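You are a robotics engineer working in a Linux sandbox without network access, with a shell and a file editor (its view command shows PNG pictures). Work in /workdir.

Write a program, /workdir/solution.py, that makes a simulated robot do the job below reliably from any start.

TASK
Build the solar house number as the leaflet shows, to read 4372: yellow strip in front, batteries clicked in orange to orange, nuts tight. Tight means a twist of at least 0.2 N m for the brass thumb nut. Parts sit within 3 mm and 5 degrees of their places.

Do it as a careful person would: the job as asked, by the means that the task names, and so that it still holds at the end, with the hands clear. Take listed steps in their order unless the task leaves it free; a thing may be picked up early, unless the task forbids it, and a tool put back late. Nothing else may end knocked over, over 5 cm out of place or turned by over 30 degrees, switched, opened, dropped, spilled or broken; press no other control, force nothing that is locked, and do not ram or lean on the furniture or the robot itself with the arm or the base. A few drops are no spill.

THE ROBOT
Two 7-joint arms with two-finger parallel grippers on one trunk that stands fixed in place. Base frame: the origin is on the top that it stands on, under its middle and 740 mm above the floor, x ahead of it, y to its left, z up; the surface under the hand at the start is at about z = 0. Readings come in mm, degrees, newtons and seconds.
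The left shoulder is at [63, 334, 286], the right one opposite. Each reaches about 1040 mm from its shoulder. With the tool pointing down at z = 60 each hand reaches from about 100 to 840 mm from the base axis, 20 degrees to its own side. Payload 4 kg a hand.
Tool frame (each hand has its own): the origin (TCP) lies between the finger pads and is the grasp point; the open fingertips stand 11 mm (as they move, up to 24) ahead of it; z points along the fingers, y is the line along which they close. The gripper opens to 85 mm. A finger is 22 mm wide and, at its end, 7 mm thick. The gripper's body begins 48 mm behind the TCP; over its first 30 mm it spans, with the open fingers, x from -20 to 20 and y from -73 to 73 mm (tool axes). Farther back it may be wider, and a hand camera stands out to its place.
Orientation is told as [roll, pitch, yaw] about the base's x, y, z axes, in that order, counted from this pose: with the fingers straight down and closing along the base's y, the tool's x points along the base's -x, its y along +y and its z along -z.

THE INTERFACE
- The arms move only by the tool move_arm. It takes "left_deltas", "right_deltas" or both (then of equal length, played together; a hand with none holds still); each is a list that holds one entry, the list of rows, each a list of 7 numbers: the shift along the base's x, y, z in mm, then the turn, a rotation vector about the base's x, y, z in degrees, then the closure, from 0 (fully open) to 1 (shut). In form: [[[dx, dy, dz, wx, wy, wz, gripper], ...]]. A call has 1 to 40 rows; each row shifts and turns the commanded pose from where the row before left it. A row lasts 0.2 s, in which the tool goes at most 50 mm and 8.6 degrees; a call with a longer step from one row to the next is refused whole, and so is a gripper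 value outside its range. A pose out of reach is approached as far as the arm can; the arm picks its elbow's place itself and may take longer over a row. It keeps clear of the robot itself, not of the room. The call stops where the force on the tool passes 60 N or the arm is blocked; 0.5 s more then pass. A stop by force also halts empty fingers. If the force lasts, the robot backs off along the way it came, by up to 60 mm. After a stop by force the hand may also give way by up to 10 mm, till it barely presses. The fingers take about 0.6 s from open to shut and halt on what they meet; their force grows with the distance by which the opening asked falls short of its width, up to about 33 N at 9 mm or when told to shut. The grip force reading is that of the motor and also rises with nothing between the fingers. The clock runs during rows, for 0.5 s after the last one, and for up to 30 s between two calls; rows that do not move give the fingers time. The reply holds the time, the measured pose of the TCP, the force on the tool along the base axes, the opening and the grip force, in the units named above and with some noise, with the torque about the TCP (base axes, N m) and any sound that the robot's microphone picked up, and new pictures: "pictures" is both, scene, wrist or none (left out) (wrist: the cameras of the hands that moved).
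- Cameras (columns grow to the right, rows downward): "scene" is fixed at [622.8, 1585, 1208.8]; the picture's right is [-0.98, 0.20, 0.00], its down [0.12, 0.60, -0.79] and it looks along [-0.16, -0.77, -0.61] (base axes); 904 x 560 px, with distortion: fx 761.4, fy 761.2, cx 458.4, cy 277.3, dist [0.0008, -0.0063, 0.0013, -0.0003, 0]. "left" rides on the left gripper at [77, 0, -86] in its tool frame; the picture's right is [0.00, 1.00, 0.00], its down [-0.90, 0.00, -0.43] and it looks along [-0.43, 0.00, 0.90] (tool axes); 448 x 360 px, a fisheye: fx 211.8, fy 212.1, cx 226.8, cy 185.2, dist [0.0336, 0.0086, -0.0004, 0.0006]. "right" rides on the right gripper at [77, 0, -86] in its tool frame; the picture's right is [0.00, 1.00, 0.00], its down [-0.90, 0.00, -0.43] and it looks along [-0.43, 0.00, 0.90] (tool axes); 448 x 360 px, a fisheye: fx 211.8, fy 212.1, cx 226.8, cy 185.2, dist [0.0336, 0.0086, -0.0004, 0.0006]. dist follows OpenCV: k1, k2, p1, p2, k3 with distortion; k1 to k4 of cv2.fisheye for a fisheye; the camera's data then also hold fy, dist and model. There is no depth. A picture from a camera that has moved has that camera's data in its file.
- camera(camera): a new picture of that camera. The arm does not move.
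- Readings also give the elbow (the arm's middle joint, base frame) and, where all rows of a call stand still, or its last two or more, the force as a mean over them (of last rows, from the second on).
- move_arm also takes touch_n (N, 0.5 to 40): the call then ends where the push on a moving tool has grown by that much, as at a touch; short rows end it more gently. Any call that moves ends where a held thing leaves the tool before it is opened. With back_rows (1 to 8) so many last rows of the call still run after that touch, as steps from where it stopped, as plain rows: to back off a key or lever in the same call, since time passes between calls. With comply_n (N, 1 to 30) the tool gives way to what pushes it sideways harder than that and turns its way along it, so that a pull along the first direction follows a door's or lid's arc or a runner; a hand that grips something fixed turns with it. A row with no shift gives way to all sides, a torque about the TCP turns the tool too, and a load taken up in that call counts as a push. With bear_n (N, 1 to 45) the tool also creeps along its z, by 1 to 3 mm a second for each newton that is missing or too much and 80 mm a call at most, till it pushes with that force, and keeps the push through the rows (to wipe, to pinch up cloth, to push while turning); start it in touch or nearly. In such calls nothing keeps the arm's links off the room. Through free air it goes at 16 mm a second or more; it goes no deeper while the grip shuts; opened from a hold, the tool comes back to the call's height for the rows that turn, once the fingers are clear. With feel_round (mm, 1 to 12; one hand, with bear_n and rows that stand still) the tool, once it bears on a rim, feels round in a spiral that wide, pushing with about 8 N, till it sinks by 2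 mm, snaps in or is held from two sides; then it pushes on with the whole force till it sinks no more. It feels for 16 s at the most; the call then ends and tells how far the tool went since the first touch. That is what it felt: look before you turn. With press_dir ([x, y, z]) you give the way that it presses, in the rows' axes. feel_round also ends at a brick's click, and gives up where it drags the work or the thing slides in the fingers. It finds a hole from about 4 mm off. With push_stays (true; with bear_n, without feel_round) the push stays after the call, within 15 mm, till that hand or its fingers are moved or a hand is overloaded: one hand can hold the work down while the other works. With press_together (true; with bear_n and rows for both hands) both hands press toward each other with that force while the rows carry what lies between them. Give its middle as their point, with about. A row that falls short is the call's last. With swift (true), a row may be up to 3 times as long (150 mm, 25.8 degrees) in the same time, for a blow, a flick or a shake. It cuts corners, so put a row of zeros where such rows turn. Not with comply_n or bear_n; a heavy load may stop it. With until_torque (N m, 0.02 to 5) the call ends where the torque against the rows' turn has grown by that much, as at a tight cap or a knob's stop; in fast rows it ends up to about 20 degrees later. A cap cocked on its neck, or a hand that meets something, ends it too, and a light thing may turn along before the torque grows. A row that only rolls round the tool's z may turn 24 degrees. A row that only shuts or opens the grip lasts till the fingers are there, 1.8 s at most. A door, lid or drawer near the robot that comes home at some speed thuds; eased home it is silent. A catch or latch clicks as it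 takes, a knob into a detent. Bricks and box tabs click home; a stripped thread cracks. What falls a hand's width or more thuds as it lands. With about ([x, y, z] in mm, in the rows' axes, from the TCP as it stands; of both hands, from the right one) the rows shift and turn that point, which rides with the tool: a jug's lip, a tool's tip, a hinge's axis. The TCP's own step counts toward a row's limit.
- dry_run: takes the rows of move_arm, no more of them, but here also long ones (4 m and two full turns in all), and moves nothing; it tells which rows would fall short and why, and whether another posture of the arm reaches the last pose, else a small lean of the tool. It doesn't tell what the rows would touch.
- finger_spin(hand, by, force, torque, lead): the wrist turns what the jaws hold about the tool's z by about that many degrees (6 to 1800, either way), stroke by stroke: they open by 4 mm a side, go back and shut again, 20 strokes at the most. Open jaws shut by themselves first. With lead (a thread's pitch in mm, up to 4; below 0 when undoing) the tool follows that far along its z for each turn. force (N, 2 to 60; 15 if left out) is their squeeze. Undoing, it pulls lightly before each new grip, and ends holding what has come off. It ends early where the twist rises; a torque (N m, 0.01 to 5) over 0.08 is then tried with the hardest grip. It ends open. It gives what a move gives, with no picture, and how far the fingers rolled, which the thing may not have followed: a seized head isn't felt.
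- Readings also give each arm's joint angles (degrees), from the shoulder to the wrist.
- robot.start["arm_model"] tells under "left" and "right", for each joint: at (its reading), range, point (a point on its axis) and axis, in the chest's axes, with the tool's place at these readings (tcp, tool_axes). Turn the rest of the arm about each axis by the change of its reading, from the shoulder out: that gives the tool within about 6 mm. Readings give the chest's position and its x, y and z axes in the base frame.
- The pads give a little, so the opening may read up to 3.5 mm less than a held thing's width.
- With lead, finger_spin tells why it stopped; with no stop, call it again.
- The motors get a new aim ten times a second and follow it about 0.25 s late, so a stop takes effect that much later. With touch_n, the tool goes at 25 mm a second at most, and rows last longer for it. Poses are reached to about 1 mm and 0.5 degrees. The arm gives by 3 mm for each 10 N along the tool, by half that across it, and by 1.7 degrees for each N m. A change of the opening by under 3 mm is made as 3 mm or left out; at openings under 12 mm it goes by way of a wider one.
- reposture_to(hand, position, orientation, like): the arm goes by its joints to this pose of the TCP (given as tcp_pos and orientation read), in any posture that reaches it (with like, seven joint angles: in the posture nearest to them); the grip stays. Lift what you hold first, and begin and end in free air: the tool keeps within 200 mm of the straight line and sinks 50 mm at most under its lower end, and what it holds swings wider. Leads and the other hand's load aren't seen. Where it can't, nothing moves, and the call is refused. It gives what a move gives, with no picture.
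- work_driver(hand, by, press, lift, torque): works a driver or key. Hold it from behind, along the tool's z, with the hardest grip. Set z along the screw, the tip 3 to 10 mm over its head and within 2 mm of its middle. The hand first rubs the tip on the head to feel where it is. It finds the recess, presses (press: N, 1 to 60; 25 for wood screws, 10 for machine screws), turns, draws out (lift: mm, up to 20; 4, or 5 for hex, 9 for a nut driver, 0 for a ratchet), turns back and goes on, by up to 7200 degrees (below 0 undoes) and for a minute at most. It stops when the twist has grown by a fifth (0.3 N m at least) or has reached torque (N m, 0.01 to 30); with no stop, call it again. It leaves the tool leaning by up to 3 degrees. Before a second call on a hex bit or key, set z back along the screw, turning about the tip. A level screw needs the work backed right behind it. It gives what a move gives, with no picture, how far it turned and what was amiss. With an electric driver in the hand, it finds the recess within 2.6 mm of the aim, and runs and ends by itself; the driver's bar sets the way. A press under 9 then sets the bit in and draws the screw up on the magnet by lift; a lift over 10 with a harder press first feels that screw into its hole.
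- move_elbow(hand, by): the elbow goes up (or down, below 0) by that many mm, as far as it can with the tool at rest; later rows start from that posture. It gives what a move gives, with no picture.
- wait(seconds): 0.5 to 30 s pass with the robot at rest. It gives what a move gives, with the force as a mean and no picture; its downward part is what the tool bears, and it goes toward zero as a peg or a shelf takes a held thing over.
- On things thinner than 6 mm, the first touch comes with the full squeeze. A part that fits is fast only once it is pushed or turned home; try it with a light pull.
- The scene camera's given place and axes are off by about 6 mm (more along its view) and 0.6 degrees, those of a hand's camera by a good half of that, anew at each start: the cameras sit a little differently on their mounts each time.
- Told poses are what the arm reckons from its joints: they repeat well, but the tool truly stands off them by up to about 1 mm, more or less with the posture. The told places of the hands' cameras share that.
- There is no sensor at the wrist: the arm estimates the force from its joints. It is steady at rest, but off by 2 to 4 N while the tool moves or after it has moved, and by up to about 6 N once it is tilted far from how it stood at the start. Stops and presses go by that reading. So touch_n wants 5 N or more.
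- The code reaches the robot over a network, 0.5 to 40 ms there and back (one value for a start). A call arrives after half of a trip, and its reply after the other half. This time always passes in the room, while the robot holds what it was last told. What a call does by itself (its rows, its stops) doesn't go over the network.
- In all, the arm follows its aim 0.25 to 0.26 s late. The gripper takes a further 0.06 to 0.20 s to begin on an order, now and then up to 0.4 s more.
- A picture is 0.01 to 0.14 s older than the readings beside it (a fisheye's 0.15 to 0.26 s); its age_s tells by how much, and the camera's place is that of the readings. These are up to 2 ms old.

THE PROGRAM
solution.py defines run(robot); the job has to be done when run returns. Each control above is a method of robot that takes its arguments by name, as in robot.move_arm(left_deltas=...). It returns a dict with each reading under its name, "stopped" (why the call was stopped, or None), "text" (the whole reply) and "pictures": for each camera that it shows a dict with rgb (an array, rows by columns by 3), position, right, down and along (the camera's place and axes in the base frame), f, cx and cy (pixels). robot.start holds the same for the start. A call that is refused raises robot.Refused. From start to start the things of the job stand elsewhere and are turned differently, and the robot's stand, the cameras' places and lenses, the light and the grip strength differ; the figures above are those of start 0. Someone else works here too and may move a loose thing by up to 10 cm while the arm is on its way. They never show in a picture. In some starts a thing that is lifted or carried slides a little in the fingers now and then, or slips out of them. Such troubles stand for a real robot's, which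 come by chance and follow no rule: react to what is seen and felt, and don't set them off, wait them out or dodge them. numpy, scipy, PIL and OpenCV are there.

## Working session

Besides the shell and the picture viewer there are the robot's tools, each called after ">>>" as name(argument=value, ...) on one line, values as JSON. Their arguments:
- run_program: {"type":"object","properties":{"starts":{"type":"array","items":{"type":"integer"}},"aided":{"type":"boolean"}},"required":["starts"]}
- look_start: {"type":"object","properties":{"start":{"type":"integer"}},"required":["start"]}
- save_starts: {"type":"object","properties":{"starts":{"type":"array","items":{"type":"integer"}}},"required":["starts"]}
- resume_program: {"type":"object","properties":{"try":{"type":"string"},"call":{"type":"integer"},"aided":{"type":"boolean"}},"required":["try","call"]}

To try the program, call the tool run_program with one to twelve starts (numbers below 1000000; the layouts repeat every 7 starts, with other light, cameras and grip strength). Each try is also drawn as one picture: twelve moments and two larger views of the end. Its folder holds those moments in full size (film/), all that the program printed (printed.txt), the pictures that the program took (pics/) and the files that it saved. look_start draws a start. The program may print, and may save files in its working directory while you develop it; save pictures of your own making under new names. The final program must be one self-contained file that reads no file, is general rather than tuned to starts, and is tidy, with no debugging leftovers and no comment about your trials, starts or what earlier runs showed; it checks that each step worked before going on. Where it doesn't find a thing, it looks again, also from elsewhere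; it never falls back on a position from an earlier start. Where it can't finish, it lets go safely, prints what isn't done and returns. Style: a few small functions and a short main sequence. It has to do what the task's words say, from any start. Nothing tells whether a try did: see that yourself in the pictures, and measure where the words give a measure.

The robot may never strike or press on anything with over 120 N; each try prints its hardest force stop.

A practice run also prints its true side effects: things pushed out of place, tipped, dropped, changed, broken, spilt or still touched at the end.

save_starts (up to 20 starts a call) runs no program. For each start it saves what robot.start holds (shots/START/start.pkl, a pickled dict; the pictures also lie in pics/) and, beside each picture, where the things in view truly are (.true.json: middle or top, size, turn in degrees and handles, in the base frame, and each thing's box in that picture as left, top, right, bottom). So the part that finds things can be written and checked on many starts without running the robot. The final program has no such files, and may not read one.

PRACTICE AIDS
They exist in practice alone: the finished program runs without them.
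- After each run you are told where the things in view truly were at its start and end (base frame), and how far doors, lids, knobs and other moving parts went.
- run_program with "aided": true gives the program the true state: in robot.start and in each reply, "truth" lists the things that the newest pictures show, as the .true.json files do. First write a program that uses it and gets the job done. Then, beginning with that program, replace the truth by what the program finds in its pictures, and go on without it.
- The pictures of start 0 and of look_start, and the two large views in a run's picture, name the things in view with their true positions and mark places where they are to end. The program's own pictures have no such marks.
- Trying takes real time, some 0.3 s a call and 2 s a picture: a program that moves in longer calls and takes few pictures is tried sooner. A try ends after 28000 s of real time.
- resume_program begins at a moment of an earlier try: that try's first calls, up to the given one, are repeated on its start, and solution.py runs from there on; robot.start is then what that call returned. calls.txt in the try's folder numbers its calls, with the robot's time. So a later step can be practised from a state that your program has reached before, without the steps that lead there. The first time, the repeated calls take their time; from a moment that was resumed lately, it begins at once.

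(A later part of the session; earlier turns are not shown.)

```bash
cd /workdir; cat src/d_vision.py
```

```text
# ---------------------------------------------------------------- measuring in pictures

SIDE_SHADE = np.array([0.78, 0.72, 0.63])
TINTS = {  # ranges of green against purple, red against blue, and log brightness
    WOOD: ((0.01, 0.065), (0.11, 0.28), (-0.55, 9)), BLACK: ((-0.3, 0.1), (-1, 0.3), (-9, -0.75)),
    GREY: ((-0.05, 0.05), (-0.08, 0.07), (-0.75, -0.1)), WHITE: ((-0.05, 0.05), (-0.08, 0.1), (0.05, 9)),
    BLUE: ((-1, 0.03), (-1, 0.01), (-9, 9)), GREEN: ((0.2, 2), (-1, 0.2), (-9, 9)),
    ORANGE: ((-1, -0.01), (0.15, 1), (-9, 9)), YELLOW: ((0.06, 0.3), (0.11, 1), (-9, 9)),
    BRASS: ((0.07, 0.4), (0.11, 1), (-9, 9))}


def likeness(image, colour):
    """From 0 to 1, how much each pixel looks like a thing of this colour."""
    red, green, blue = np.moveaxis(image + 8, -1, 0)
    total = red + green + blue
    features = np.stack([(2 * green - red - blue) / total, (red - blue) / total, np.log(total / 500)], -1)
    low, high = np.transpose(TINTS[colour])
    return np.float32(np.clip(0.5 + np.minimum(features - low, high - features) / [0.03, 0.05, 0.25], 0, 1).prod(-1))


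def finger_solids(width):
    """The pads, whose outlines are used, and the links and body that only hide things."""
    tip, inner = fingertip(width) - 1.2, width / 2 - 0.45
    solids = [box((-22, 22), (-48, 48), (-140, -48), None)]
    for side in (-1, 1):
        links = (([(inner + 5, tip - 4), (inner + 14, tip - 4), (inner + 19, tip - 38), (inner + 5, tip - 38)], 9),
                 ([(inner - 2, tip - 34), (inner + 34, tip - 38), (76, -90), (0, -80)], 22))
        solids += [prism(*[[(x, side * y, z) for y, z in ring] for x in (-half, half)], None) for ring, half in links]
        solids.append(box((-9.55, 9.55), (side * inner, side * (inner + 7.9)), (tip - 37.5, tip), BLACK))
    return solids


class View:
    """A hand camera's picture, balanced so that the table has the colour WOOD."""

    def __init__(self, picture, arm):
        self.arm, self.tool, self.fingers = arm, arm.pose, Shape(finger_solids(arm.width))
        self.focal, self.centre = np.array([picture["f"], picture["fy"]]), np.array([picture["cx"], picture["cy"]])
        self.angles = np.linspace(0, np.pi, 3000)
        self.radii = self.angles * np.polyval([*picture["dist"][::-1], 1], np.minimum(self.angles, 1.5) ** 2)
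        image = np.float32(picture["rgb"])
        red, green, blue = image[:240:3, ::3].reshape(-1, 3).T + 1
        wooden = (red > 70) & (np.abs(green / red - 0.84) < 0.13) & (np.abs(blue / red - 0.58) < 0.2)
        table = np.median([red[wooden], green[wooden], blue[wooden]], axis=1) if wooden.sum() > 300 else WOOD
        self.image = image * np.float32(np.divide(WOOD, table))
        self.likeness = functools.cache(functools.partial(likeness, self.image))
        self.clear = np.ones(image.shape[:2], np.float32)
        self.hide([arm, arm.load] if arm.load else [arm])

    @property
    def camera(self):
        return self.tool @ self.arm.camera.local

    def pixels(self, points):
        local = place(inverse(self.camera), points)
        angle = np.arctan2(np.linalg.norm(local[..., :2], axis=-1), local[..., 2])
        return self.centre + self.focal * unit(local[..., :2]) * np.interp(angle, self.angles, self.radii)[..., None]

    def rays(self, pixels):
        flat = (pixels - self.centre) / self.focal
        angle = np.interp(np.linalg.norm(flat, axis=-1, keepdims=True), self.radii, self.angles)
        return np.concatenate([unit(flat) * np.sin(angle), np.cos(angle)], -1) @ self.camera[:3, :3].T

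    def shows(self, pixels):
        size = np.array(self.image.shape[1::-1])
        inside = ((pixels > 3) & (pixels < size - 4)).all(-1)
        return inside & (np.linalg.norm(pixels - self.centre, axis=-1) < size[0] / 2)

    def colours(self, pixels, image=None):
        grid = np.float32(pixels)
        return cv2.remap(self.image if image is None else image, grid[..., 0], grid[..., 1], cv2.INTER_LINEAR)

    def body(self, part):
        """Shape and pose of a part; an arm stands for its fingers as they were in this picture."""
        if part is self.arm:
            return self.fingers, self.tool
        return part.kind.shape, self.tool @ part.local if part.carrier is self.arm else part.pose

    def hide(self, parts):
        """Leave what these parts cover out of searches."""
        rows, columns = self.clear.shape
        pixels = np.stack(np.mgrid[1.5:columns:4, 1.5:rows:4], -1).reshape(-1, 2)
        clear = self.shows(pixels) & (self.render(pixels, parts)[1][:, 0] < 0)
        self.clear *= cv2.resize(np.float32(clear).reshape(columns // 4, -1).T, (columns, rows)) > 0.9

    def render(self, pixels, parts):
        """The colour expected at each pixel, and the part and face that give it."""
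        rays, origin = self.rays(pixels), self.camera[:3, 3]
        depth, colour = np.full(len(rays), np.inf), np.tile(np.float64(WOOD), (len(rays), 1))
        hits = np.full((len(rays), 2), -1)
        for index, (shape, where) in enumerate(map(self.body, parts)):
            reach, face = shape.cast(place(inverse(where), origin), rays @ where[:3, :3])
            nearer = reach < depth
            light = np.clip(shape.normals[face[nearer]] @ where[2, :3], 0, 1)[:, None]
            colour[nearer] = shape.colours[face[nearer]] * (SIDE_SHADE + light * (1 - SIDE_SHADE))
            depth[nearer], hits[nearer, 0], hits[nearer, 1] = reach[nearer], index, face[nearer]
        return colour, hits


def edge_samples(view, part, others):
    """Points on the part's edges that should show clearly, with their pixels, normals and colour steps."""
    shape, where = view.body(part)
    edges = shape.front_edges(place(inverse(where), view.camera[:3, 3]))
    ends = shape.corners[edges[:, :2]]
    lengths = np.linalg.norm(np.diff(view.pixels(place(where, ends)), axis=1)[:, 0], axis=1)
    counts = np.clip(2.2 * np.sqrt(lengths) - 2, 1, 40).astype(int)
    shares = np.concatenate([np.zeros(0)] + [(np.arange(count) + 0.5) / count for count in counts])[:, None]
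    edges, ends = np.repeat(edges, counts, 0), np.repeat(ends, counts, 0)
    points = ends[:, 0] + shares * (ends[:, 1] - ends[:, 0])
    pixels = view.pixels(place(where, points))
    normals = unit(view.pixels(place(where, points + 0.01 * unit(ends[:, 1] - ends[:, 0]))) - pixels)[:, ::-1] * [1, -1]
    probes = pixels[:, None] + np.array([-0.1, 0.1, -1.4, 1.4, -3, 3])[:, None] * normals[:, None]
    parts = [part] + [other for other in [view.arm, *others] if other is not part]
    colours, hits = view.render(probes.reshape(-1, 2), parts)
    colours, hits = colours.reshape(-1, 6, 3), hits.reshape(-1, 6, 2)[:, :2]
    step = colours[:, 0] - colours[:, 1]
    contrast, clutter = np.linalg.norm(step, axis=1), np.linalg.norm(colours[:, 2:4] - colours[:, :2], axis=2).max(1)
    own = ((hits[..., :1] == 0) & (hits[..., 1:] == edges[:, None, 2:])).any((1, 2))
    keep = own & view.shows(pixels) & (contrast > 40) & (clutter < contrast / 2) & ~np.isnan(colours).any((1, 2))
    return points[keep], pixels[keep], normals[keep], step[keep]


def match_edges(view, part, others, reach):
    """Where the part's edges are found within reach pixels: points, pixels, normals and weights (0: not found)."""
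    points, pixels, normals, steps = edge_samples(view, part, others)
    if not len(points):
        return points, pixels, normals, np.zeros(0)
    offsets = np.arange(-reach - 1, reach + 1.01, 0.25)
    lines = pixels[:, None] + offsets[:, None] * normals[:, None]
    profiles = sum(view.colours(lines + aside * normals[:, None, ::-1] * [1, -1]) for aside in (-1, 0, 1)) / 3
    hues = unit(steps - 0.8 * steps.mean(1, keepdims=True))
    changes = profiles[:, :-6] - profiles[:, 6:]
    glossy = (part.kind is NUT) & (np.linalg.norm(steps, axis=1, keepdims=True) < 110)  # glare can reverse these steps
    slopes = np.where(glossy, np.linalg.norm(changes, axis=2), np.einsum("nsc,nc->ns", changes, hues))
    before, peak, after, offsets = slopes[:, :-2], slopes[:, 1:-1], slopes[:, 2:], offsets[4:-4]
    merit = np.where((peak >= before) & (peak > after), peak * np.exp(-0.5 * (offsets / (reach + 1)) ** 2), 0)
    best = np.arange(len(points)), merit.argmax(1)
    before, peak, after = before[best], peak[best], after[best]
    found = (merit[best] > 0) & (peak > np.maximum(8, 0.12 * (steps * hues).sum(1)))
    offset = offsets[best[1]] + found * 0.125 * (after - before) / np.maximum(2 * peak - before - after, 1e-6)
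    return points, pixels + offset[:, None] * normals, normals, found * np.minimum(peak / 40, 1)


def edge_errors(matches):
    """The distances in pixels between the modelled edges and the found ones, and their weights."""
    errors = [((view.pixels(place(view.body(part)[1], points)) - pixels) * normals).sum(1)
              for view, part, (points, pixels, normals, _) in matches]
    return np.concatenate(errors), np.concatenate([match[2][3] for match in matches])


def fit(pairs, freedom, others, reaches=(6, 3, 2)):
    """Adjust poses until the edges of each (view, part) pair lie on those in the picture.

    freedom gives for each part or camera how far it may be off (mm and degrees, in its carrier's axes).
    Returns how well each part then agrees.
    """
    starts, spread = [item.local for item in freedom], np.concatenate(list(freedom.values()), dtype=float)
    free, state = np.flatnonzero(spread), np.zeros(len(spread))

    def errors_at(values):
        for item, start, step in zip(freedom, starts, (values * spread).reshape(-1, 6)):
            item.local = advance(start, step)
        return edge_errors(matches)

    for reach in reaches:
        matches = [(view, part, match_edges(view, part, others, reach)) for view, part in pairs]
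        errors, weights = errors_at(state)
        slopes = np.transpose([errors_at(state + 1e-3 * axis)[0] - errors for axis in np.eye(len(state))[free]]) / 1e-3
        change = np.zeros(len(free))
        for scale in (reach, reach / 2, reach / 4, reach / 4):
            trust = weights / (1 + ((errors + slopes @ change) / scale) ** 2) / (0.2 * reach + 0.2) ** 2
            change = -np.linalg.solve(slopes.T * trust @ slopes + np.eye(len(free)), slopes.T * trust @ errors + state[free])
        state[free] += change
        errors_at(state)
    return {part: agreement([match for match in matches if match[1] is part], 0.65 * reach) for _, part in pairs}


def agreement(matches, tolerance):
    """The share of a part's edges that lie on the picture's, in the direction where it is least; nan if hidden."""
    errors, weights = edge_errors(matches)
    if len(errors) < 8:
        return np.nan
    moved = [[(view, part, (points + 0.1 * axis, *rest)) for view, part, (points, *rest) in matches] for axis in (X, Y, Z)]
    sway = unit(np.transpose([edge_errors(shifted)[0] - errors for shifted in moved]))[:, :2] ** 2
    return min(((weights > 0) & (np.abs(errors) < tolerance)) @ sway / (sway.sum(0) + sway.max(0) + 1e-9))


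# ---------------------------------------------------------------- finding things

def seen(views, points, colour):
    """For a grid of points, from 1 (this colour) to -1 (wood), with near views counting most; 0 where none shows it."""
    total = weight = 0
    for view in views:
        pixels = view.pixels(points)
        share = view.colours(pixels, view.clear) * (300 / np.linalg.norm(points - view.camera[:3, 3], axis=-1)) ** 4
        total = total + share * view.colours(pixels, view.likeness(colour) - view.likeness(WOOD))
        weight = weight + share
    return np.float32(total / (weight + 0.005))


def table_grid(centre, radius, step):
    offsets = np.arange(-radius, radius + step, step)
    return np.stack(np.meshgrid(centre[0] + offsets, centre[1] + offsets, [0], indexing="ij"), -1)[:, :, 0]


def marks(kind, rest, margin):
    """Points on a resting part that have a colour (weight above 0) and points around it that lack it (below 0)."""
    corners = place(rest, kind.shape.corners)
    inner, outer = [], []
    for low, high in zip(corners.min(0)[:2], corners.max(0)):
        count = round(0.75 * np.sqrt(high - low))
        middles = low + (np.arange(count) + 0.5) / count * (high - low)
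        inner.append(np.r_[middles[0], middles, middles[-1]])
        outer.append(np.r_[low - margin, middles, high + margin])
    inner, outer = [np.stack(np.meshgrid(*axes, [500]), -1).reshape(-1, 3) for axes in (inner, outer)]
    depth, face = kind.shape.cast(place(inverse(rest), inner), -rest[2, :3])
    colours = [tuple(colour) for colour in kind.shape.colours[face]]
    usable = np.isfinite(depth) & [colour in TINTS for colour in colours]
    inside, around = usable & (inner == outer).all(1), usable & (inner != outer).any(1)
    weights = inside / inside.sum() - around / around.sum()
    return [(*outer[i, :2], round((500 - depth[i]) / 3) * 3, colours[i], weights[i]) for i in np.flatnonzero(usable)]


def likely_poses(kind, rest, views, centre, radius, least):
    """Scores and poses within the radius at which the views show the part's colours, the likeliest first."""
    size = np.ptp(place(rest, kind.shape.corners), axis=0)[:2]
    step = round(np.clip(size.min() / 8, 3, 10))
    border = int(np.linalg.norm(size) / 2 / step) + 4
    points, template = table_grid(centre, radius + border * step, step), marks(kind, rest, 1.3 * step + 2)
    layers = {(z, colour): seen(views, points + z * Z, colour) for z, colour in {m[2:4] for m in template}}
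    count = len(points) - 2 * border
    best, best_yaw = np.zeros((2, count, count), np.float32)
    for yaw in np.arange(0, 360, np.degrees(2 * step / size.max())):
        score = np.zeros_like(best)
        cells = np.rint(place(turn(z=yaw), [mark[:3] for mark in template]) / step).astype(int) + border
        for (row, column, _), (_, _, z, colour, weight) in zip(cells, template):
            score += np.float32(weight) * layers[z, colour][row:row + count, column:column + count]
        best_yaw[score > best], best = yaw, np.maximum(best, score)
    for _ in range(kind.count + 3):
        row, column = np.unravel_index(best.argmax(), best.shape)
        if best[row, column] > least:
            yield best[row, column], shift(*points[row + border, column + border]) @ turn(z=best_yaw[row, column]) @ rest
        cv2.circle(best, (int(column), int(row)), int(size.max() / 2 / step) + 1, 0, -1)


def resemblance(kind, where, views):
    """How well the coloured pieces of a part in this pose show their colours."""
    return np.sum([seen(views, place(where, [[middle]]), colour) for middle, colour in kind.shape.pieces if colour in TINTS])


def back_edge(views, frame):
    """The pose of the table's edge behind the frame: x along it, y away from the table."""
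    points = table_grid(frame[:3, 3], 900, 10)
    wooden, depths, options = -seen(views, points, WHITE), np.arange(250, 900, 5), []
    for yaw in range(-45, 46):
        strips = np.histogram(place(inverse(frame @ turn(z=yaw)), points)[..., 1], depths, weights=wooden)[0]
        beyond = strips[::-1].cumsum()[::-1]
        options.append((beyond.min(), yaw, depths[beyond.argmin()]))
    _, yaw, depth = min(options)
    return frame @ turn(z=yaw) @ shift(y=depth)


def digit_fits(tile, views, parts):
    """How well each digit matches the ink on the tile's front face."""
    xs, zs = np.meshgrid(np.arange(-22, 23, 2), np.arange(14, 77, 2))
    points = place(tile.pose, np.stack([xs, np.full(xs.shape, -4), zs], -1))
    ink, weight = np.zeros((2, *xs.shape))
    for view in views:
        sight = place(inverse(tile.pose), view.camera[:3, 3]) - [0, 0, 45]
        pixels = view.pixels(points)
        shown = view.shows(pixels) & (view.render(pixels.reshape(-1, 2), [tile, view.arm, *parts])[1][:, 0] == 0).reshape(xs.shape)
        if -unit(sight)[1] > 0.25 and shown.mean() > 0.5:
            share, red = shown * (sight[1] / (sight @ sight)) ** 4, view.colours(pixels)[..., 0]
            ink, weight = ink - share * red / red[shown].mean(), weight + share
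    fits = dict.fromkeys(DIGITS, 0)
    for digit, stroke in DIGITS.items() if (weight > 0).mean() > 0.7 else ():
        drawn = cv2.polylines(np.zeros((90, 60), np.float32), [np.add(stroke, (30, 0))], False, 1, 8)
        fits[digit] = np.corrcoef(cv2.blur(drawn, (7, 7))[zs, xs + 30][weight > 0], ink[weight > 0] / weight[weight > 0])[0, 1]
    return fits


def read_digit(tile, views, parts):
    """Turn the tile's pose so that its digit is in front, and note the digit if it is plain to read."""
    for _ in range(2):
        fits = digit_fits(tile, views, parts)
        second, first = sorted(fits, key=fits.get)[-2:]
        if fits[first] > max(0.65, fits[second] + 0.08):
            tile.digit = first
            return
        tile.local = tile.local @ turn(z=180)
```

```bash
cd /workdir; cat src/e_robot.py src/f_look.py
```

```text
# ---------------------------------------------------------------- moving

OPEN, MARGIN, SWITCH_COST = 85, 12, 30
CARRY_HEIGHT, ABOVE_PARTS, ABOVE_LEAFLET = 170, 130, 270


class Setback(Exception):
    """Something went wrong that another attempt may put right."""


class Missing(Exception):
    """The job cannot go on."""


class Arm:
    """One arm with its latest readings, its camera and what it holds."""

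    def __init__(self, robot, hand):
        self.robot, self.hand, self.closure, self.load, self.kind = robot, hand, 0.0, None, None
        self.chain = Chain(robot.start["arm_model"][hand], robot.start["chest position"])
        self.read(robot.start)
        picture = robot.start["pictures"][hand]
        axes = Rotation.from_matrix(np.transpose([picture["right"], picture["down"], picture["along"]])).as_matrix()
        self.camera = Part(None, inverse(self.pose) @ pose(picture["position"], axes), self)
        self.parked = self.joints

    def read(self, reply):
        def reading(name):
            return np.array(reply[f"{self.hand}_{name}"])

        rotation = Rotation.from_euler("xyz", reading("orientation"), degrees=True).as_matrix()
        self.reply, self.pose = reply, pose(reading("tcp_pos"), rotation) @ TOOL_DOWN
        self.joints, self.width, self.force = reading("joint angles"), reading("grip_width"), reading("ft_force")
        if self.load and self.width < 4:
            raise Setback(f"the {self.load.kind.name} slipped out of the fingers")

    def play(self, steps, **options):
        rows = [[*map(float, step), self.closure] for step in steps]
        self.read(self.robot.move_arm(**{f"{self.hand}_deltas": [rows]}, **options))

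    def move(self, target, pace=35, **options):
        """Go straight to the target; tells whether the call ended early."""
        step = step_between(self.pose, target)
        count = min(int(max(np.linalg.norm(step[:3]) / pace, np.linalg.norm(step[3:]) / 6)) + 1, 40)
        self.play([step / count] * count, **options)
        return bool(self.reply["stopped"])

    def reach(self, target, within=3):
        """Go straight to the target through free air, and correct what the arm falls short."""
        for _ in range(3):
            if self.move(target) or np.linalg.norm((target - self.pose)[:3, 3] / [within, within, 3]) < 1:
                break
        if self.reply["stopped"] or gap(self.pose, target)[0] > 5:
            raise Setback("the arm was held up")

    def touch_down(self, target, force, pace=10):
        """Go down toward the target till the hand presses with this force; returns how far above it that is."""
        for _ in range(3):
            before = self.pose[2, 3]
            if not self.move(shift(z=-6 - 1.2 * force) @ target, pace, touch_n=force):
                raise Setback("nothing was there to touch")
            if min(before - self.pose[2, 3], self.pose[2, 3] - target[2, 3]) < 1.5:
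                break
        return self.pose[2, 3] - target[2, 3]

    def aim_jaws(self, width):
        """Set the opening for the next move."""
        self.closure = float(np.clip(1 - width / OPEN, 0, 1))

    def grip(self, width):
        self.aim_jaws(width)
        self.play(np.zeros((1, 6)))

    def swing(self, goal):
        """Go to a posture by the joints."""
        for posture in np.linspace(self.joints, goal, int(np.abs(goal - self.joints).max() / 60) + 2)[1:]:
            tool = self.chain.frames([posture])[2][0] @ TOOL_DOWN
            orientation = Rotation.from_matrix(tool[:3, :3]).as_euler("xyz", degrees=True)
            try:
                self.read(self.robot.reposture_to(hand=self.hand, position=tool[:3, 3].tolist(),
                                                  orientation=orientation.tolist(), like=posture.tolist()))
            except self.robot.Refused:
                for tool in self.chain.frames(np.linspace(self.joints, posture, 5)[1:])[2]:
                    self.reach(tool)
            if self.reply["stopped"]:
                raise Setback("the arm was held up")

    def look(self):
        self.play(np.zeros((1, 6)), pictures="wrist")
        return View(self.reply["pictures"][self.hand], self)

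    def balls(self):
        """Balls in the tool frame that fill the hand and what it holds."""
        return np.concatenate([hand_balls(self.width), *([load_balls(self.load)] if self.load else [])])


def load_balls(part):
    low, high = part.kind.shape.bounds
    counts = np.ceil((high - low) / 26).astype(int)
    cell = (high - low) / counts
    centres = place(part.local, low + (np.indices(counts).reshape(3, -1).T + 0.5) * cell)
    return np.c_[centres, np.full(len(centres), np.linalg.norm(cell) / 2)]


def ball_gaps(centres, radii, other_centres, other_radii):
    """How far each ball is from the nearest of the other balls."""
    distances = np.linalg.norm(centres[..., None, :] - other_centres[..., None, :, :], axis=-1)
    return (distances - other_radii).min(-1) - radii


class Bench:
    """The two arms and what is known of the things around them. One arm works while the other is parked."""

    def __init__(self, robot):
        self.arms = [Arm(robot, hand) for hand in HANDS]
        self.parts, self.floor, self.active = [Part(STAND, shift())], ABOVE_LEAFLET, self.arms[0]
        self.frame, self.last_seen, self.bare, self.random = None, {}, [], np.random.default_rng(0)

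    def other(self, arm):
        return self.arms[arm is self.arms[0]]

    def room(self, arm, postures, balls, floor, taken=None, beside=None):
        """The least free distance around the arm in each posture.

        The fingers may touch the part to be taken; the other arm is parked or in the posture beside.
        """
        other = self.other(arm)
        centres, radii = arm.chain.balls(postures, balls)
        neighbour = other.chain.balls([other.parked if beside is None else beside], hand_balls(OPEN))
        gaps = [ball_gaps(centres, radii, *neighbour) - 10, centres[:, ELBOW:, 2] - radii[ELBOW:] - floor,
                ball_gaps(centres[:, HAND:], radii[HAND:], centres[:, :ELBOW], radii[:ELBOW]) - 5]
        for part in self.parts:
            if part is not arm.load:
                some = slice(ELBOW // 2, FINGERS if part is taken else None)
                gaps.append(part.kind.shape.distance(place(inverse(part.pose), centres[:, some])) - radii[some])
        return np.concatenate(gaps, 1).min(1)

    def approach(self, arm, targets, balls, width=OPEN, taken=None):
        """Cost and posture at the first target from which straight moves lead safely through the rest; inf if none."""
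        if all(map(arm.chain.spans, targets)):
            postures, swivel = arm.chain.postures(targets[0])
            clear = self.room(arm, postures, balls, self.floor) > MARGIN / 2
            ways, through = arm.chain.follow(postures[clear], targets if clear.any() else [])
            costs = swivel[clear] + arm.chain.awkwardness(ways).max(1) + 0.1 * np.abs(ways[:, 0] - arm.joints).max(1)
            for index in [index for index in costs.argsort() if through[index]][:6]:
                if self.room(arm, ways[index], hand_balls(width), 0, taken).min() > 0.5:
                    return costs[index], ways[index, 0]
        return np.inf, None

    def route(self, arm, goal):
        """The quickest free way to the goal through a random web of postures."""
        def room(postures):
            return self.room(arm, postures, arm.balls(), self.floor, beside=self.other(arm).joints)

        def passable(start, end):
            postures = np.linspace(start, end, int(np.abs(end - start).max() / 2.5) + 2)
            away = np.abs(postures[:, None] - nodes[:2]).max(2)
            return (room(postures) > np.minimum((room(nodes[:2]) - 4 + 1.5 * away).min(1), 2.5 * MARGIN)).all()

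        nodes = arm.joints + self.random.choice([0, 0.25, 0.5, 0.75, 1], (500, 1)) * (goal - arm.joints)
        nodes += self.random.normal(size=(500, 7)) * [30, 25, 15, 25, 15, 20, 20] * self.random.uniform(0.1, 1.5, (500, 1))
        nodes = np.r_[[arm.joints, goal], nodes[arm.chain.allows(nodes) & (room(nodes) > 2.5 * MARGIN)][:120]]
        lengths, checked = np.linalg.norm((nodes[:, None] - nodes) * [1, 1, 1, 1, 1, 1, 0.5], axis=2) + 15, set()
        for _ in range(400):
            path, before = [1], dijkstra(lengths, indices=0, return_predecessors=True)[1]
            while path[0] > 0:
                path.insert(0, before[path[0]])
            if path[0] < 0:
                break
            for a, b in set(zip(path, path[1:])) - checked:
                checked.add((a, b))
                lengths[a, b] = lengths[b, a] = lengths[a, b] * passable(nodes[a], nodes[b])
            if lengths[path[:-1], path[1:]].all():
                return nodes[path[1:]]
        raise Setback("no free way for the arm")

    def travel(self, arm, goal):
        if np.ptp(arm.chain.balls([arm.joints, goal], arm.balls())[0], axis=0).max() > 10:
            for posture in self.route(arm, goal):
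                arm.swing(posture)

    def bring(self, arm, goal):
        """Park the other arm and take this one to the posture."""
        self.active, other = arm, self.other(arm)
        self.travel(other, other.parked)
        self.travel(arm, goal)

    def look_at(self, point, towards, distance=340):
        """A view of the point from about this direction, or None if no hand gets there."""
        arms = [self.active] if self.active.load else self.arms
        for lean in (0, 18):
            options = []
            for arm, spin, roll in itertools.product(arms, range(0, 360, 90) if lean else [0], range(0, 360, 45)):
                camera = shift(*point) @ facing(towards) @ turn(z=spin) @ turn(x=lean) @ turn(z=roll) @ shift(z=-distance)
                cost, posture = self.approach(arm, [camera @ shift(*-arm.camera.local[:3, 3])], arm.balls())
                options.append((cost + SWITCH_COST * (arm is not self.active), arm, posture))
            cost, arm, posture = min(options, key=lambda option: option[0])
            if cost < np.inf:
                self.bring(arm, posture)
                return arm.look()
        return None


def facing(direction, across=(0.1, 1, 0)):
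    """The turn of a tool that comes from this direction and closes about along across."""
    along = -unit(np.asarray(direction, float))
    ahead = unit(np.cross(across, along))
    return pose(rotation=np.c_[ahead, np.cross(along, ahead), along])


# ---------------------------------------------------------------- keeping track of things

def parts_of(bench, kind):
    return [part for part in bench.parts if part.kind is kind]


def loose(bench, kind):
    return [part for part in parts_of(bench, kind) if part.carrier is None]


def forget(bench, part):
    bench.parts.remove(part)
    bench.last_seen[part.kind] = part.pose[:3, 3]


def on_table(kind, spread):
    """The freedom of a part that rests somewhere within this many mm."""
    return spread, spread, 0, 0, 0, 0 if kind is NUT else spread * 150 / np.ptp(kind.shape.bounds[:, 0])


def measure(kind, guess, views, freedom, others, reaches):
    """How well a part near this guess agrees with the views, and that part, turned the way its colours show."""
    part = Part(kind, guess)
    for _ in range(2):
        share = fit([(view, part) for view in views], {part: freedom}, others, reaches)[part]
        turned = part.pose @ turn(z=180)
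        if kind is LEAFLET or resemblance(kind, turned, views) < resemblance(kind, part.pose, views) + 0.1:
            break
        part.local = turned
    return np.nan_to_num(share), part


def identify(kind, rests, views, centre, radius, others, rough=False, fallen=False):
    """The parts of this kind whose colours and edges the views show within the radius, the plainest first."""
    options = [measure(kind, guess, views, on_table(kind, 8), others, (12, 8, 5) if rough else (6, 4, 2))
               for rest in rests for _, guess in likely_poses(kind, rest, views, centre, radius, 0.5 if rough else 1.25)]
    guesses = [found for rest in kind.falls * fallen for found in likely_poses(kind, rest, views, centre, radius, 0.5)]
    for _, guess in sorted(guesses, key=lambda found: -found[0])[:16]:
        share, part = measure(kind, guess, views, (8, 8, 6, 8, 8, 12), others, (8, 6, 4, 3, 2))
        options.append((share - 0.06, part))
    found = []
    for share, part in sorted(options, key=lambda option: -option[0]):
        if share > 0.5 and not any(part.overlaps(other) for other in others + found if other.kind is kind):
            found.append(part)
    return found


def spot(bench, kind, views, centre, radius, rough=False):
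    """Bring up to date which loose parts of this kind lie within the radius."""
    for part in loose(bench, kind):
        if np.abs(part.pose[:2, 3] - centre[:2]).max() < radius:
            if fit([(view, part) for view in views], {part: on_table(kind, 3)}, bench.parts)[part] < 0.5:
                forget(bench, part)
    for view in views:
        view.hide(bench.parts)
    found = identify(kind, kind.rests, views, centre, radius, bench.parts, rough)[:kind.count - len(parts_of(bench, kind))]
    bench.parts += found
    for part in loose(bench, kind):
        bench.last_seen[kind] = part.pose[:3, 3]
        if kind is TILE and not part.digit:
            read_digit(part, views, bench.parts)
    return loose(bench, kind)


def calibrate(bench, views):
    """Measure how the cameras sit on the hands, from the finger pads and the long parts."""
    parts = [part for kind in (FRAME, RAIL, HOOD) for part in loose(bench, kind)]
    freedom = {part: on_table(part.kind, 5) for part in parts} | {arm.camera: (4, 4, 6, 0.6, 0.6, 0.6) for arm in bench.arms}
    fit([(view, part) for view in views for part in parts + [view.arm]], freedom, bench.parts, (8, 5, 3, 2))


def look_round(bench, arm):
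    """Views in four directions from above where the hand stands."""
    start = arm.joints
    for angle in np.arange(0, 360, 90) * -np.sign(start[6]):
        bench.travel(arm, start + np.r_[np.zeros(6), angle])
        yield arm.look()


def choose_parking(arm, wall):
    """Pick the posture farthest round and out to the arm's own side that keeps off the wall."""
    side = np.sign(arm.chain.shoulder[1])
    for angle, radius in [(angle, 200) for angle in range(-40, 111, 10)] + [(110, 290), (110, 380)]:
        tool = shift(*arm.chain.shoulder[:2], 430) @ turn(z=side * angle + 180) @ shift(x=-radius) @ TOOL_DOWN
        postures, swivel = arm.chain.postures(tool)
        costs = swivel + arm.chain.awkwardness(postures)
        centres, radii = arm.chain.balls(postures[[costs.argmin()]], hand_balls(OPEN))
        if (wall.kind.shape.distance(place(inverse(wall.pose), centres)) - radii).min() < 4 * MARGIN:
            return
        arm.parked = postures[costs.argmin()]


def survey(bench):
    """Find the frame, the things to keep clear of and as much of the kit as shows."""
    for arm in bench.arms:
        arm.reach(shift(z=max(0, 360 - arm.pose[2, 3])) @ arm.pose)
    views = [view for arm in bench.arms for view in look_round(bench, arm)]
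    for y in (0, 150, -150, None):
        for arm in bench.arms:
            arm.parked = arm.joints
        if spot(bench, FRAME, views, (300, 0), 650, rough=True):
            bench.frame = loose(bench, FRAME)[0]
            calibrate(bench, views)
            if spot(bench, LEAFLET, views, place(bench.frame.pose, (0, 250, 0)), 250, rough=True):
                break
        if y is None:
            raise Setback("the frame and the leaflet were not found")
        if bench.look_at((300, y, 0), Z, 460):
            views += look_round(bench, bench.active)
    for kind in (HOOD, RAIL, TILE, BATTERY, NUT):
        spot(bench, kind, views, bench.frame.pose[:3, 3], 700)
        if kind is RAIL:
            calibrate(bench, views)
    wall = Part(WALL, back_edge(views, bench.frame.pose) @ shift(y=-15))
    bench.parts.append(wall)
    bench.floor = ABOVE_PARTS
    for arm in bench.arms:
        choose_parking(arm, wall)


def vantages(bench, kind):
    """Points to look at and directions to look from, beginning where such a part was last seen."""
    front = -bench.frame.pose[:3, 1]
    start = np.r_[bench.last_seen.get(kind, bench.frame.pose[:3, 3])[:2], 0]
    points = place(bench.frame.pose, [(x, y, 0) for x in range(-500, 501, 250) for y in (-330, -110, 110)])
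    points = points[np.linalg.norm(points - start, axis=1).argsort()]
    slants = (0.7, 0.4, -0.7) if kind is TILE else (0, 0.4, -0.4)
    yield from [(start, Z + slant * front) for slant in slants]
    yield from [(point, Z + slants[0] * front) for point in points]


def find(bench, kind, digit):
    """The loose parts of this kind and digit; looks from one place after another while none is known."""
    for point, towards in vantages(bench, kind):
        wanted = [part for part in loose(bench, kind) if part.digit == digit]
        if wanted:
            return wanted
        view = bench.look_at(point, towards)
        if view:
            spot(bench, kind, [view], point, 260)
    raise Missing(f"no loose {kind.name} was found")


def track_loose(bench, arm, part, spread):
    """Measure a loose part anew; if it is gone, all parts of its kind are looked for again."""
    if not fit([(arm.look(), part)], {part: on_table(part.kind, spread)}, bench.parts, (5, 3, 2))[part] > 0.5:
        for other in [other for other in loose(bench, part.kind) if other is not part] + [part]:
            forget(bench, other)
        raise Setback(f"the {part.kind.name} is no longer where it was")


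def stack(bench):
    """The frame and the long parts that are on it, from the bottom up."""
    return [bench.frame] + [part for kind in (RAIL, HOOD) for part in parts_of(bench, kind) if part.carrier is bench.frame]


def track_frame(bench, view, spread):
    """Measure the frame anew, and search for it if it has been moved."""
    parts, before = stack(bench), [part.local for part in stack(bench)]
    freedom = {part: (0.4, 0.4, 0.2, 0, 0, 0.15) for part in parts} | {bench.frame: on_table(FRAME, spread)}
    if not fit([(view, part) for part in parts], freedom, bench.parts, (5, 3, 2))[parts[-1]] < 0.45:
        return
    for part, local in zip(parts, before):
        part.local = local
    top = parts[-1]
    for point, towards in itertools.islice(vantages(bench, FRAME), 6):
        view = bench.look_at(point, towards, 420)
        if view:
            others = [part for part in bench.parts if part.carrier is None and part is not bench.frame]
            view.hide(others)
            for found in identify(top.kind, [shift(z=top.pose[2, 3])], [view], point, 200, others):
                options = [found.pose @ turn(z=angle) @ inverse(top.pose) @ bench.frame.pose for angle in (0, 180)]
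                bench.frame.local = min(options, key=lambda option: gap(option, bench.frame.pose)[1])
                bench.last_seen[FRAME] = bench.frame.pose[:3, 3]
                raise Setback("the frame has been moved")
    raise Missing("the frame was not found again")


def track_load(bench, view):
    """Measure how the held part sits in the fingers, and search for its pose if it has sunk or pivoted."""
    load = view.arm.load
    start, large = load.local, load.kind not in (BATTERY, NUT)

    def attempt(guess, freedom, reaches):
        load.local = guess
        shares = fit([(view, load)], {load: np.add(freedom, [0, 0, 0, 0.4 * large, 0, 0.4 * large])}, bench.parts, reaches)
        return np.nan_to_num(shares[load]), load.local

    share, best = attempt(start, (0.3, 0.3, 0.2, 0, 0.3, 0), (3, 2))
    if share < 0.6 + 0.15 * large:
        guesses = [shift(*-fall * view.tool[2, :3]) @ shift(z=20) @ turn(y=tilt) @ shift(z=-20) @ start
                   for fall in (0, 5, 10, 15) for tilt in (0, -8, 8, -16, 16, -26, 26)]
        slid = max([attempt(guess, (0.4 + large, 0.3, 2, 0, 4, 0), (9, 5, 3, 2)) for guess in guesses], key=lambda found: found[0])
        share, best = slid if slid[0] > max(share + 0.2, 0.55) else (share, best)
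    load.local = best if share > 0.35 else start
    if share <= 0.35:
        raise Setback(f"the {load.kind.name} sits badly in the fingers")
```

```bash
cd /workdir; cat src/g_job.py
```

```text
# ---------------------------------------------------------------- handling parts

LEANS = (0, -10, 10, -20, 20, -32, 32, -45, 45)
OFFSETS = ((0, 0), (1.3, 0), (-1.3, 0), (0, 1.6), (0, -1.6), (2.6, 0), (-2.6, 0))
ROOM_TO_TAKE, ROOM_TO_LET_GO = 18, 10
STROKE, TIGHT = 200, 0.32


def grips(part):
    """Ways to pinch the part from above, the plainest first: cost, tool pose in the part's frame and width."""
    options = []
    for (point, across, width, bite), side, lean in itertools.product(part.kind.pinches, (1, -1), LEANS):
        across, sine = side * part.pose[:3, :3] @ across, np.sin(np.radians(lean))
        if abs(across[2]) < 0.4:
            depth = (bite - PAD * abs(sine) * (1 - abs(sine))) / np.sqrt(1 - sine ** 2) - fingertip(width)
            tool = shift(*place(part.pose, point)) @ facing(Z - across[2] * across, across) @ turn(y=lean)
            options.append((3 * abs(lean) + 2 * abs(point[0]), inverse(part.pose) @ tool @ shift(PAD * sine, 0, depth), width))
    return sorted(options, key=lambda option: option[0])


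def raised(kind, where):
    """The part's pose when lifted straight up to be carried."""
    return shift(z=max(CARRY_HEIGHT - place(where, kind.shape.corners)[:, 2].min(), 0)) @ where


def way_down(bench, arm, kind, grip, width, goal, screwed):
    """Cost, posture above the goal and the goal as the part is turned there, for setting down a part in this grip."""
    balls, options = np.r_[hand_balls(width), load_balls(Part(kind, inverse(grip)))], [(np.inf, None, goal)]
    angles, asides = range(0, 360, 45) if kind is NUT else [0], (-105, 105) if kind in (RAIL, HOOD) else [0]
    for angle, aside in itertools.product(angles, asides) if not screwed or grip[2, 2] < -0.99 else ():
        turned = goal @ turn(z=angle)
        way = [raised(kind, turned) @ shift(y=aside), raised(kind, turned), turned]
        way += [turned @ turn(z=-share * STROKE) for share in (0.5, 1) if screwed]
        options.append((*bench.approach(arm, [where @ grip for where in way], balls, width + ROOM_TO_LET_GO), turned))
    return min(options, key=lambda option: option[0])


def choose_grip(bench, part, goals, screwed=False):
    """The easiest arm and grip for taking the part to one of the goals: arm, grip, width, posture, goal; or None."""
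    best, least = None, np.inf
    for (cost, grip, width), arm in itertools.product(grips(part), bench.arms):
        cost += SWITCH_COST * (arm is not bench.active)
        if cost < least - 15 and not (screwed and grip[2, 2] > -0.99):
            way, opening = [raised(part.kind, part.pose) @ grip, part.pose @ grip], width + ROOM_TO_TAKE
            taking, posture = bench.approach(arm, way, hand_balls(opening), opening, part)
            for goal in goals if cost + taking < least else ():
                total = cost + taking + way_down(bench, arm, part.kind, grip, width, goal, screwed)[0]
                if total < least:
                    best, least = (arm, grip, width, posture, goal), total
                    break
    return best


def take(bench, part, grip, width):
    """Go down round the part, shut the fingers on it and lift it."""
    arm = bench.active
    arm.move(part.pose @ grip, touch_n=12)
    error = inverse(arm.pose) @ part.pose @ grip
    if np.linalg.norm(error[:3, 3]) > 2.5:
        raise Setback(f"the fingers did not get down round the {part.kind.name}")
    arm.grip(0)
    if abs(arm.width - width) > 3:
        forget(bench, part)
        raise Setback(f"the fingers missed the {part.kind.name}")
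    part.local, part.carrier, arm.load = shift(error[0, 3], 0, error[2, 3]) @ inverse(grip), arm, part
    rise(arm)


def pick(bench, part, arm, grip, width, posture):
    arm.grip(width + ROOM_TO_TAKE)
    bench.bring(arm, posture)
    track_loose(bench, arm, part, 4)
    arm.reach(shift(z=45) @ part.pose @ grip)
    track_loose(bench, arm, part, 2)
    bench.bare.append(Part(part.kind, part.pose))
    take(bench, part, grip, width)


def rise(arm):
    """Go straight up, clear of the parts."""
    low = place(arm.load.pose, arm.load.kind.shape.corners)[:, 2].min() if arm.load else arm.pose[2, 3] - 25
    if low < CARRY_HEIGHT - 5:
        arm.reach(shift(z=CARRY_HEIGHT - low) @ arm.pose)


def let_go(arm, carrier, where):
    part, arm.load = arm.load, None
    part.carrier, part.local = carrier, where
    arm.grip(arm.width + ROOM_TO_LET_GO)
    return part


def carry(bench, goal, screwed=False):
    """Take the held part to above the goal; returns how it is turned there against the goal."""
    arm = bench.active
    cost, posture, turned = way_down(bench, arm, arm.load.kind, inverse(arm.load.local), float(arm.width), goal, screwed)
    if cost == np.inf:
        raise Setback(f"the {arm.load.kind.name} cannot be set down in this grip")
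    bench.bring(arm, posture)
    return inverse(goal) @ turned


def holding(arm, where):
    """The tool pose that puts the held part there."""
    return where @ inverse(arm.load.local)


def spare_places(bench, part):
    """Places for the part that its like, or the rail and the hood, have left bare."""
    places = [bare.pose for bare in bench.bare if bare.kind is part.kind]
    places += [bare.pose @ shift(x) @ part.kind.rests[-1] for bare in bench.bare for x in (0, -70, 70, -130, 130)
               if bare.kind in (RAIL, HOOD) and part.kind in (BATTERY, NUT)]
    return [where for where in places if all(
        other.kind.shape.distance(place(inverse(other.pose) @ where, part.kind.shape.corners)).min() > 12
        for other in bench.parts if other is not part)]


def put_down(bench, goal):
    arm = bench.active
    goal = goal @ carry(bench, goal)
    with contextlib.suppress(Setback):
        track_load(bench, arm.look())
    arm.reach(holding(arm, shift(z=25) @ goal), 0.5)
    arm.touch_down(holding(arm, goal), 8, 3)
    let_go(arm, None, goal)
    rise(arm)


def fetch(bench, step):
    """Get a part for this step into a hand, putting it down on the way if it needs another grip."""
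    goal, screwed = step.goal(bench), step.kind is NUT
    for _ in range(2):
        parts = sorted(find(bench, step.kind, step.digit), key=lambda part: gap(part.pose, goal)[0])
        for part in parts:
            if part.kind is HOOD and gap(part.pose, goal)[1] > 90:
                part.local = part.local @ turn(z=180)
            plan = choose_grip(bench, part, [goal], screwed)
            if plan:
                return pick(bench, part, *plan[:4])
        places = [where for where in spare_places(bench, parts[0])
                  if choose_grip(bench, Part(step.kind, where), [goal], screwed)]
        plan = choose_grip(bench, parts[0], places)
        if not plan:
            break
        pick(bench, parts[0], *plan[:4])
        put_down(bench, plan[4])
    raise Missing(f"the {step.kind.name} is out of reach")


# ---------------------------------------------------------------- the steps of the leaflet

def line_up(bench, step, entry):
    """Hold the part just over where it enters, entry mm above its seat, at one small offset after another.

    Yields the tool pose at which the part would be seated.
    """
    arm = bench.active
    turned = carry(bench, step.goal(bench), step.kind is NUT)
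    view = arm.look()
    track_load(bench, view)
    track_frame(bench, view, 4)
    arm.reach(holding(arm, raised(step.kind, step.goal(bench) @ turned)))
    for offset in OFFSETS:
        arm.reach(holding(arm, shift(z=entry + 14) @ step.goal(bench) @ turned))
        view = arm.look()
        track_load(bench, view)
        if step.kind not in (RAIL, HOOD):
            track_frame(bench, view, 1.5)
        target = holding(arm, step.goal(bench) @ shift(*offset) @ turned)
        arm.reach(shift(z=entry + 4) @ target, 0.4)
        yield target
        arm.reach(shift(z=entry + 6 + target[2, 3] - arm.pose[2, 3]) @ arm.pose)
    raise Setback(f"the {step.kind.name} does not go in")


def slot_in(bench, step):
    """Tiles slide down between the posts, the rail and the hood over the studs."""
    entry = {TILE: 66, RAIL: 23, HOOD: 13}[step.kind]
    for target in line_up(bench, step, entry):
        if bench.active.touch_down(target, 10) < entry / 6 + 1:
            return let_go(bench.active, step.base(bench), step.seat)


def press_home(arm, battery):
    """Press on the battery with shut fingertips; returns how far it then stands above its seat."""
    arm.reach(shift(z=25) @ arm.pose)
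    arm.grip(0)
    lowest = np.clip(-20 * arm.pose[2, 0], -1, 1) * PAD, 0, fingertip(0)
    on_top = shift(*place(battery.pose, (0, 0, 6.9)) - place(arm.pose, lowest)) @ arm.pose
    arm.reach(shift(z=14) @ on_top)
    height = arm.touch_down(on_top, 38, 3)
    arm.reach(shift(z=25) @ on_top)
    return height


def click_in(bench, step):
    """Lay a battery on the clips between its contacts and press it in; if it won't go, take it out again."""
    arm = bench.active
    for target in line_up(bench, step, 12):
        if arm.touch_down(target, 9, 2) < 8.5:
            break
    battery = let_go(arm, step.base(bench), step.seat)
    height = press_home(arm, battery)
    rise(arm)
    if resemblance(BATTERY, shift(z=max(height, 0)) @ battery.pose, [arm.look()]) < 0.6:
        forget(bench, battery)
        raise Setback("the battery fell out of its bay")
    if height > 2:
        arm.grip(BATTERY.pinches[0][2] + ROOM_TO_LET_GO)
        battery.local = shift(z=height - 2) @ step.seat
        take(bench, battery, inverse(step.goal(bench)) @ target, BATTERY.pinches[0][2])
        raise Setback("the battery did not click in")


def start_thread(arm, target):
    """Feel the held nut onto its stud and give it a first turn; tells whether it then resists a light pull."""
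    arm.move(shift(z=4) @ target, 1, touch_n=6)
    arm.play(np.zeros((3, 6)), bear_n=10, feel_round=3, press_dir=[0, 0, -1])
    rows, centre = np.tile([0, 0, 0, 0, 0, -STROKE / 10], (10, 1)), arm.load.pose[:3, 3] - arm.pose[:3, 3]
    arm.play(rows, bear_n=8, press_dir=[0, 0, -1], about=centre.tolist())
    height = arm.pose[2, 3]
    arm.move(shift(z=3) @ arm.pose, pace=1)
    caught = arm.pose[2, 3] - height < 1.5
    arm.move(shift(z=8 * (not caught) + height - arm.pose[2, 3]) @ arm.pose)
    if not caught:
        arm.play(-rows)
    return caught


def screw_on(bench, step):
    """Start a nut on its stud, run it down and tighten it."""
    arm = bench.active
    for target in line_up(bench, step, 6):
        if start_thread(arm, target):
            break
    centre = place(arm.load.pose, (0, 0, 0))
    let_go(arm, step.base(bench), step.seat)
    for _ in range(8):
        grip = shift(*centre[:2], arm.pose[2, 3]) @ facing(Z, target[:3, 1])
        arm.reach(grip @ turn(z=STROKE / 2))
        arm.reach(grip)
        arm.read(arm.robot.finger_spin(hand=arm.hand, by=720, torque=TIGHT, lead=1))
        if "torque asked for" in str(arm.reply["stopped"]):
            return
    raise Missing("the nut does not get tight")


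class Step:
    """One part to be fitted: what it is, on which part it is seated, where, and how."""

    def __init__(self, name, kind, base_kind, seat, action, digit=None):
        self.name, self.kind, self.base_kind, self.seat, self.action, self.digit = name, kind, base_kind, seat, action, digit

    def base(self, bench):
        return parts_of(bench, self.base_kind)[0]

    def goal(self, bench):
        return self.base(bench).pose @ self.seat


STEPS = [*[Step(f"tile {digit}", TILE, FRAME, shift(x, 0, 14), slot_in, digit) for x, digit in zip(SLOTS, "4372")],
         Step("rail", RAIL, FRAME, shift(z=106), slot_in),
         *[Step(f"battery {n}", BATTERY, RAIL, shift(x, 0, 18), click_in) for n, x in enumerate(BAYS, 1)],
         Step("hood", HOOD, FRAME, shift(z=117), slot_in),
         *[Step(f"nut {n}", NUT, FRAME, shift(x, 0, 123), screw_on) for n, x in enumerate(STUDS, 1)]]


def recover(bench, put_back):
    """After a setback, come up clear of the parts and, if asked, put the held one back where it was taken."""
    arm = bench.active
    if arm.load and arm.width < 4:
        forget(bench, arm.load)
        arm.load = None
    if not arm.load:
        arm.grip(arm.width + ROOM_TO_LET_GO)
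    rise(arm)
    if arm.load and put_back:
        put_down(bench, bench.bare[-1].pose)


def carry_out(bench, step):
    for attempt in range(9):
        try:
            if attempt:
                recover(bench, put_back=attempt % 3 == 0)
            if not bench.active.load:
                fetch(bench, step)
            step.action(bench, step)
            return rise(bench.active)
        except Setback as setback:
            reason = setback
    raise Missing(reason)


def run(robot):
    bench, remaining = Bench(robot), list(STEPS)
    try:
        survey(bench)
        while remaining:
            carry_out(bench, remaining[0])
            remaining.pop(0)
    except (Setback, Missing) as reason:
        print(f"Not done: {', '.join(step.name for step in remaining)} ({reason})")
    with contextlib.suppress(Setback):
        recover(bench, put_back=True)
        bench.travel(bench.active, bench.active.parked)
```

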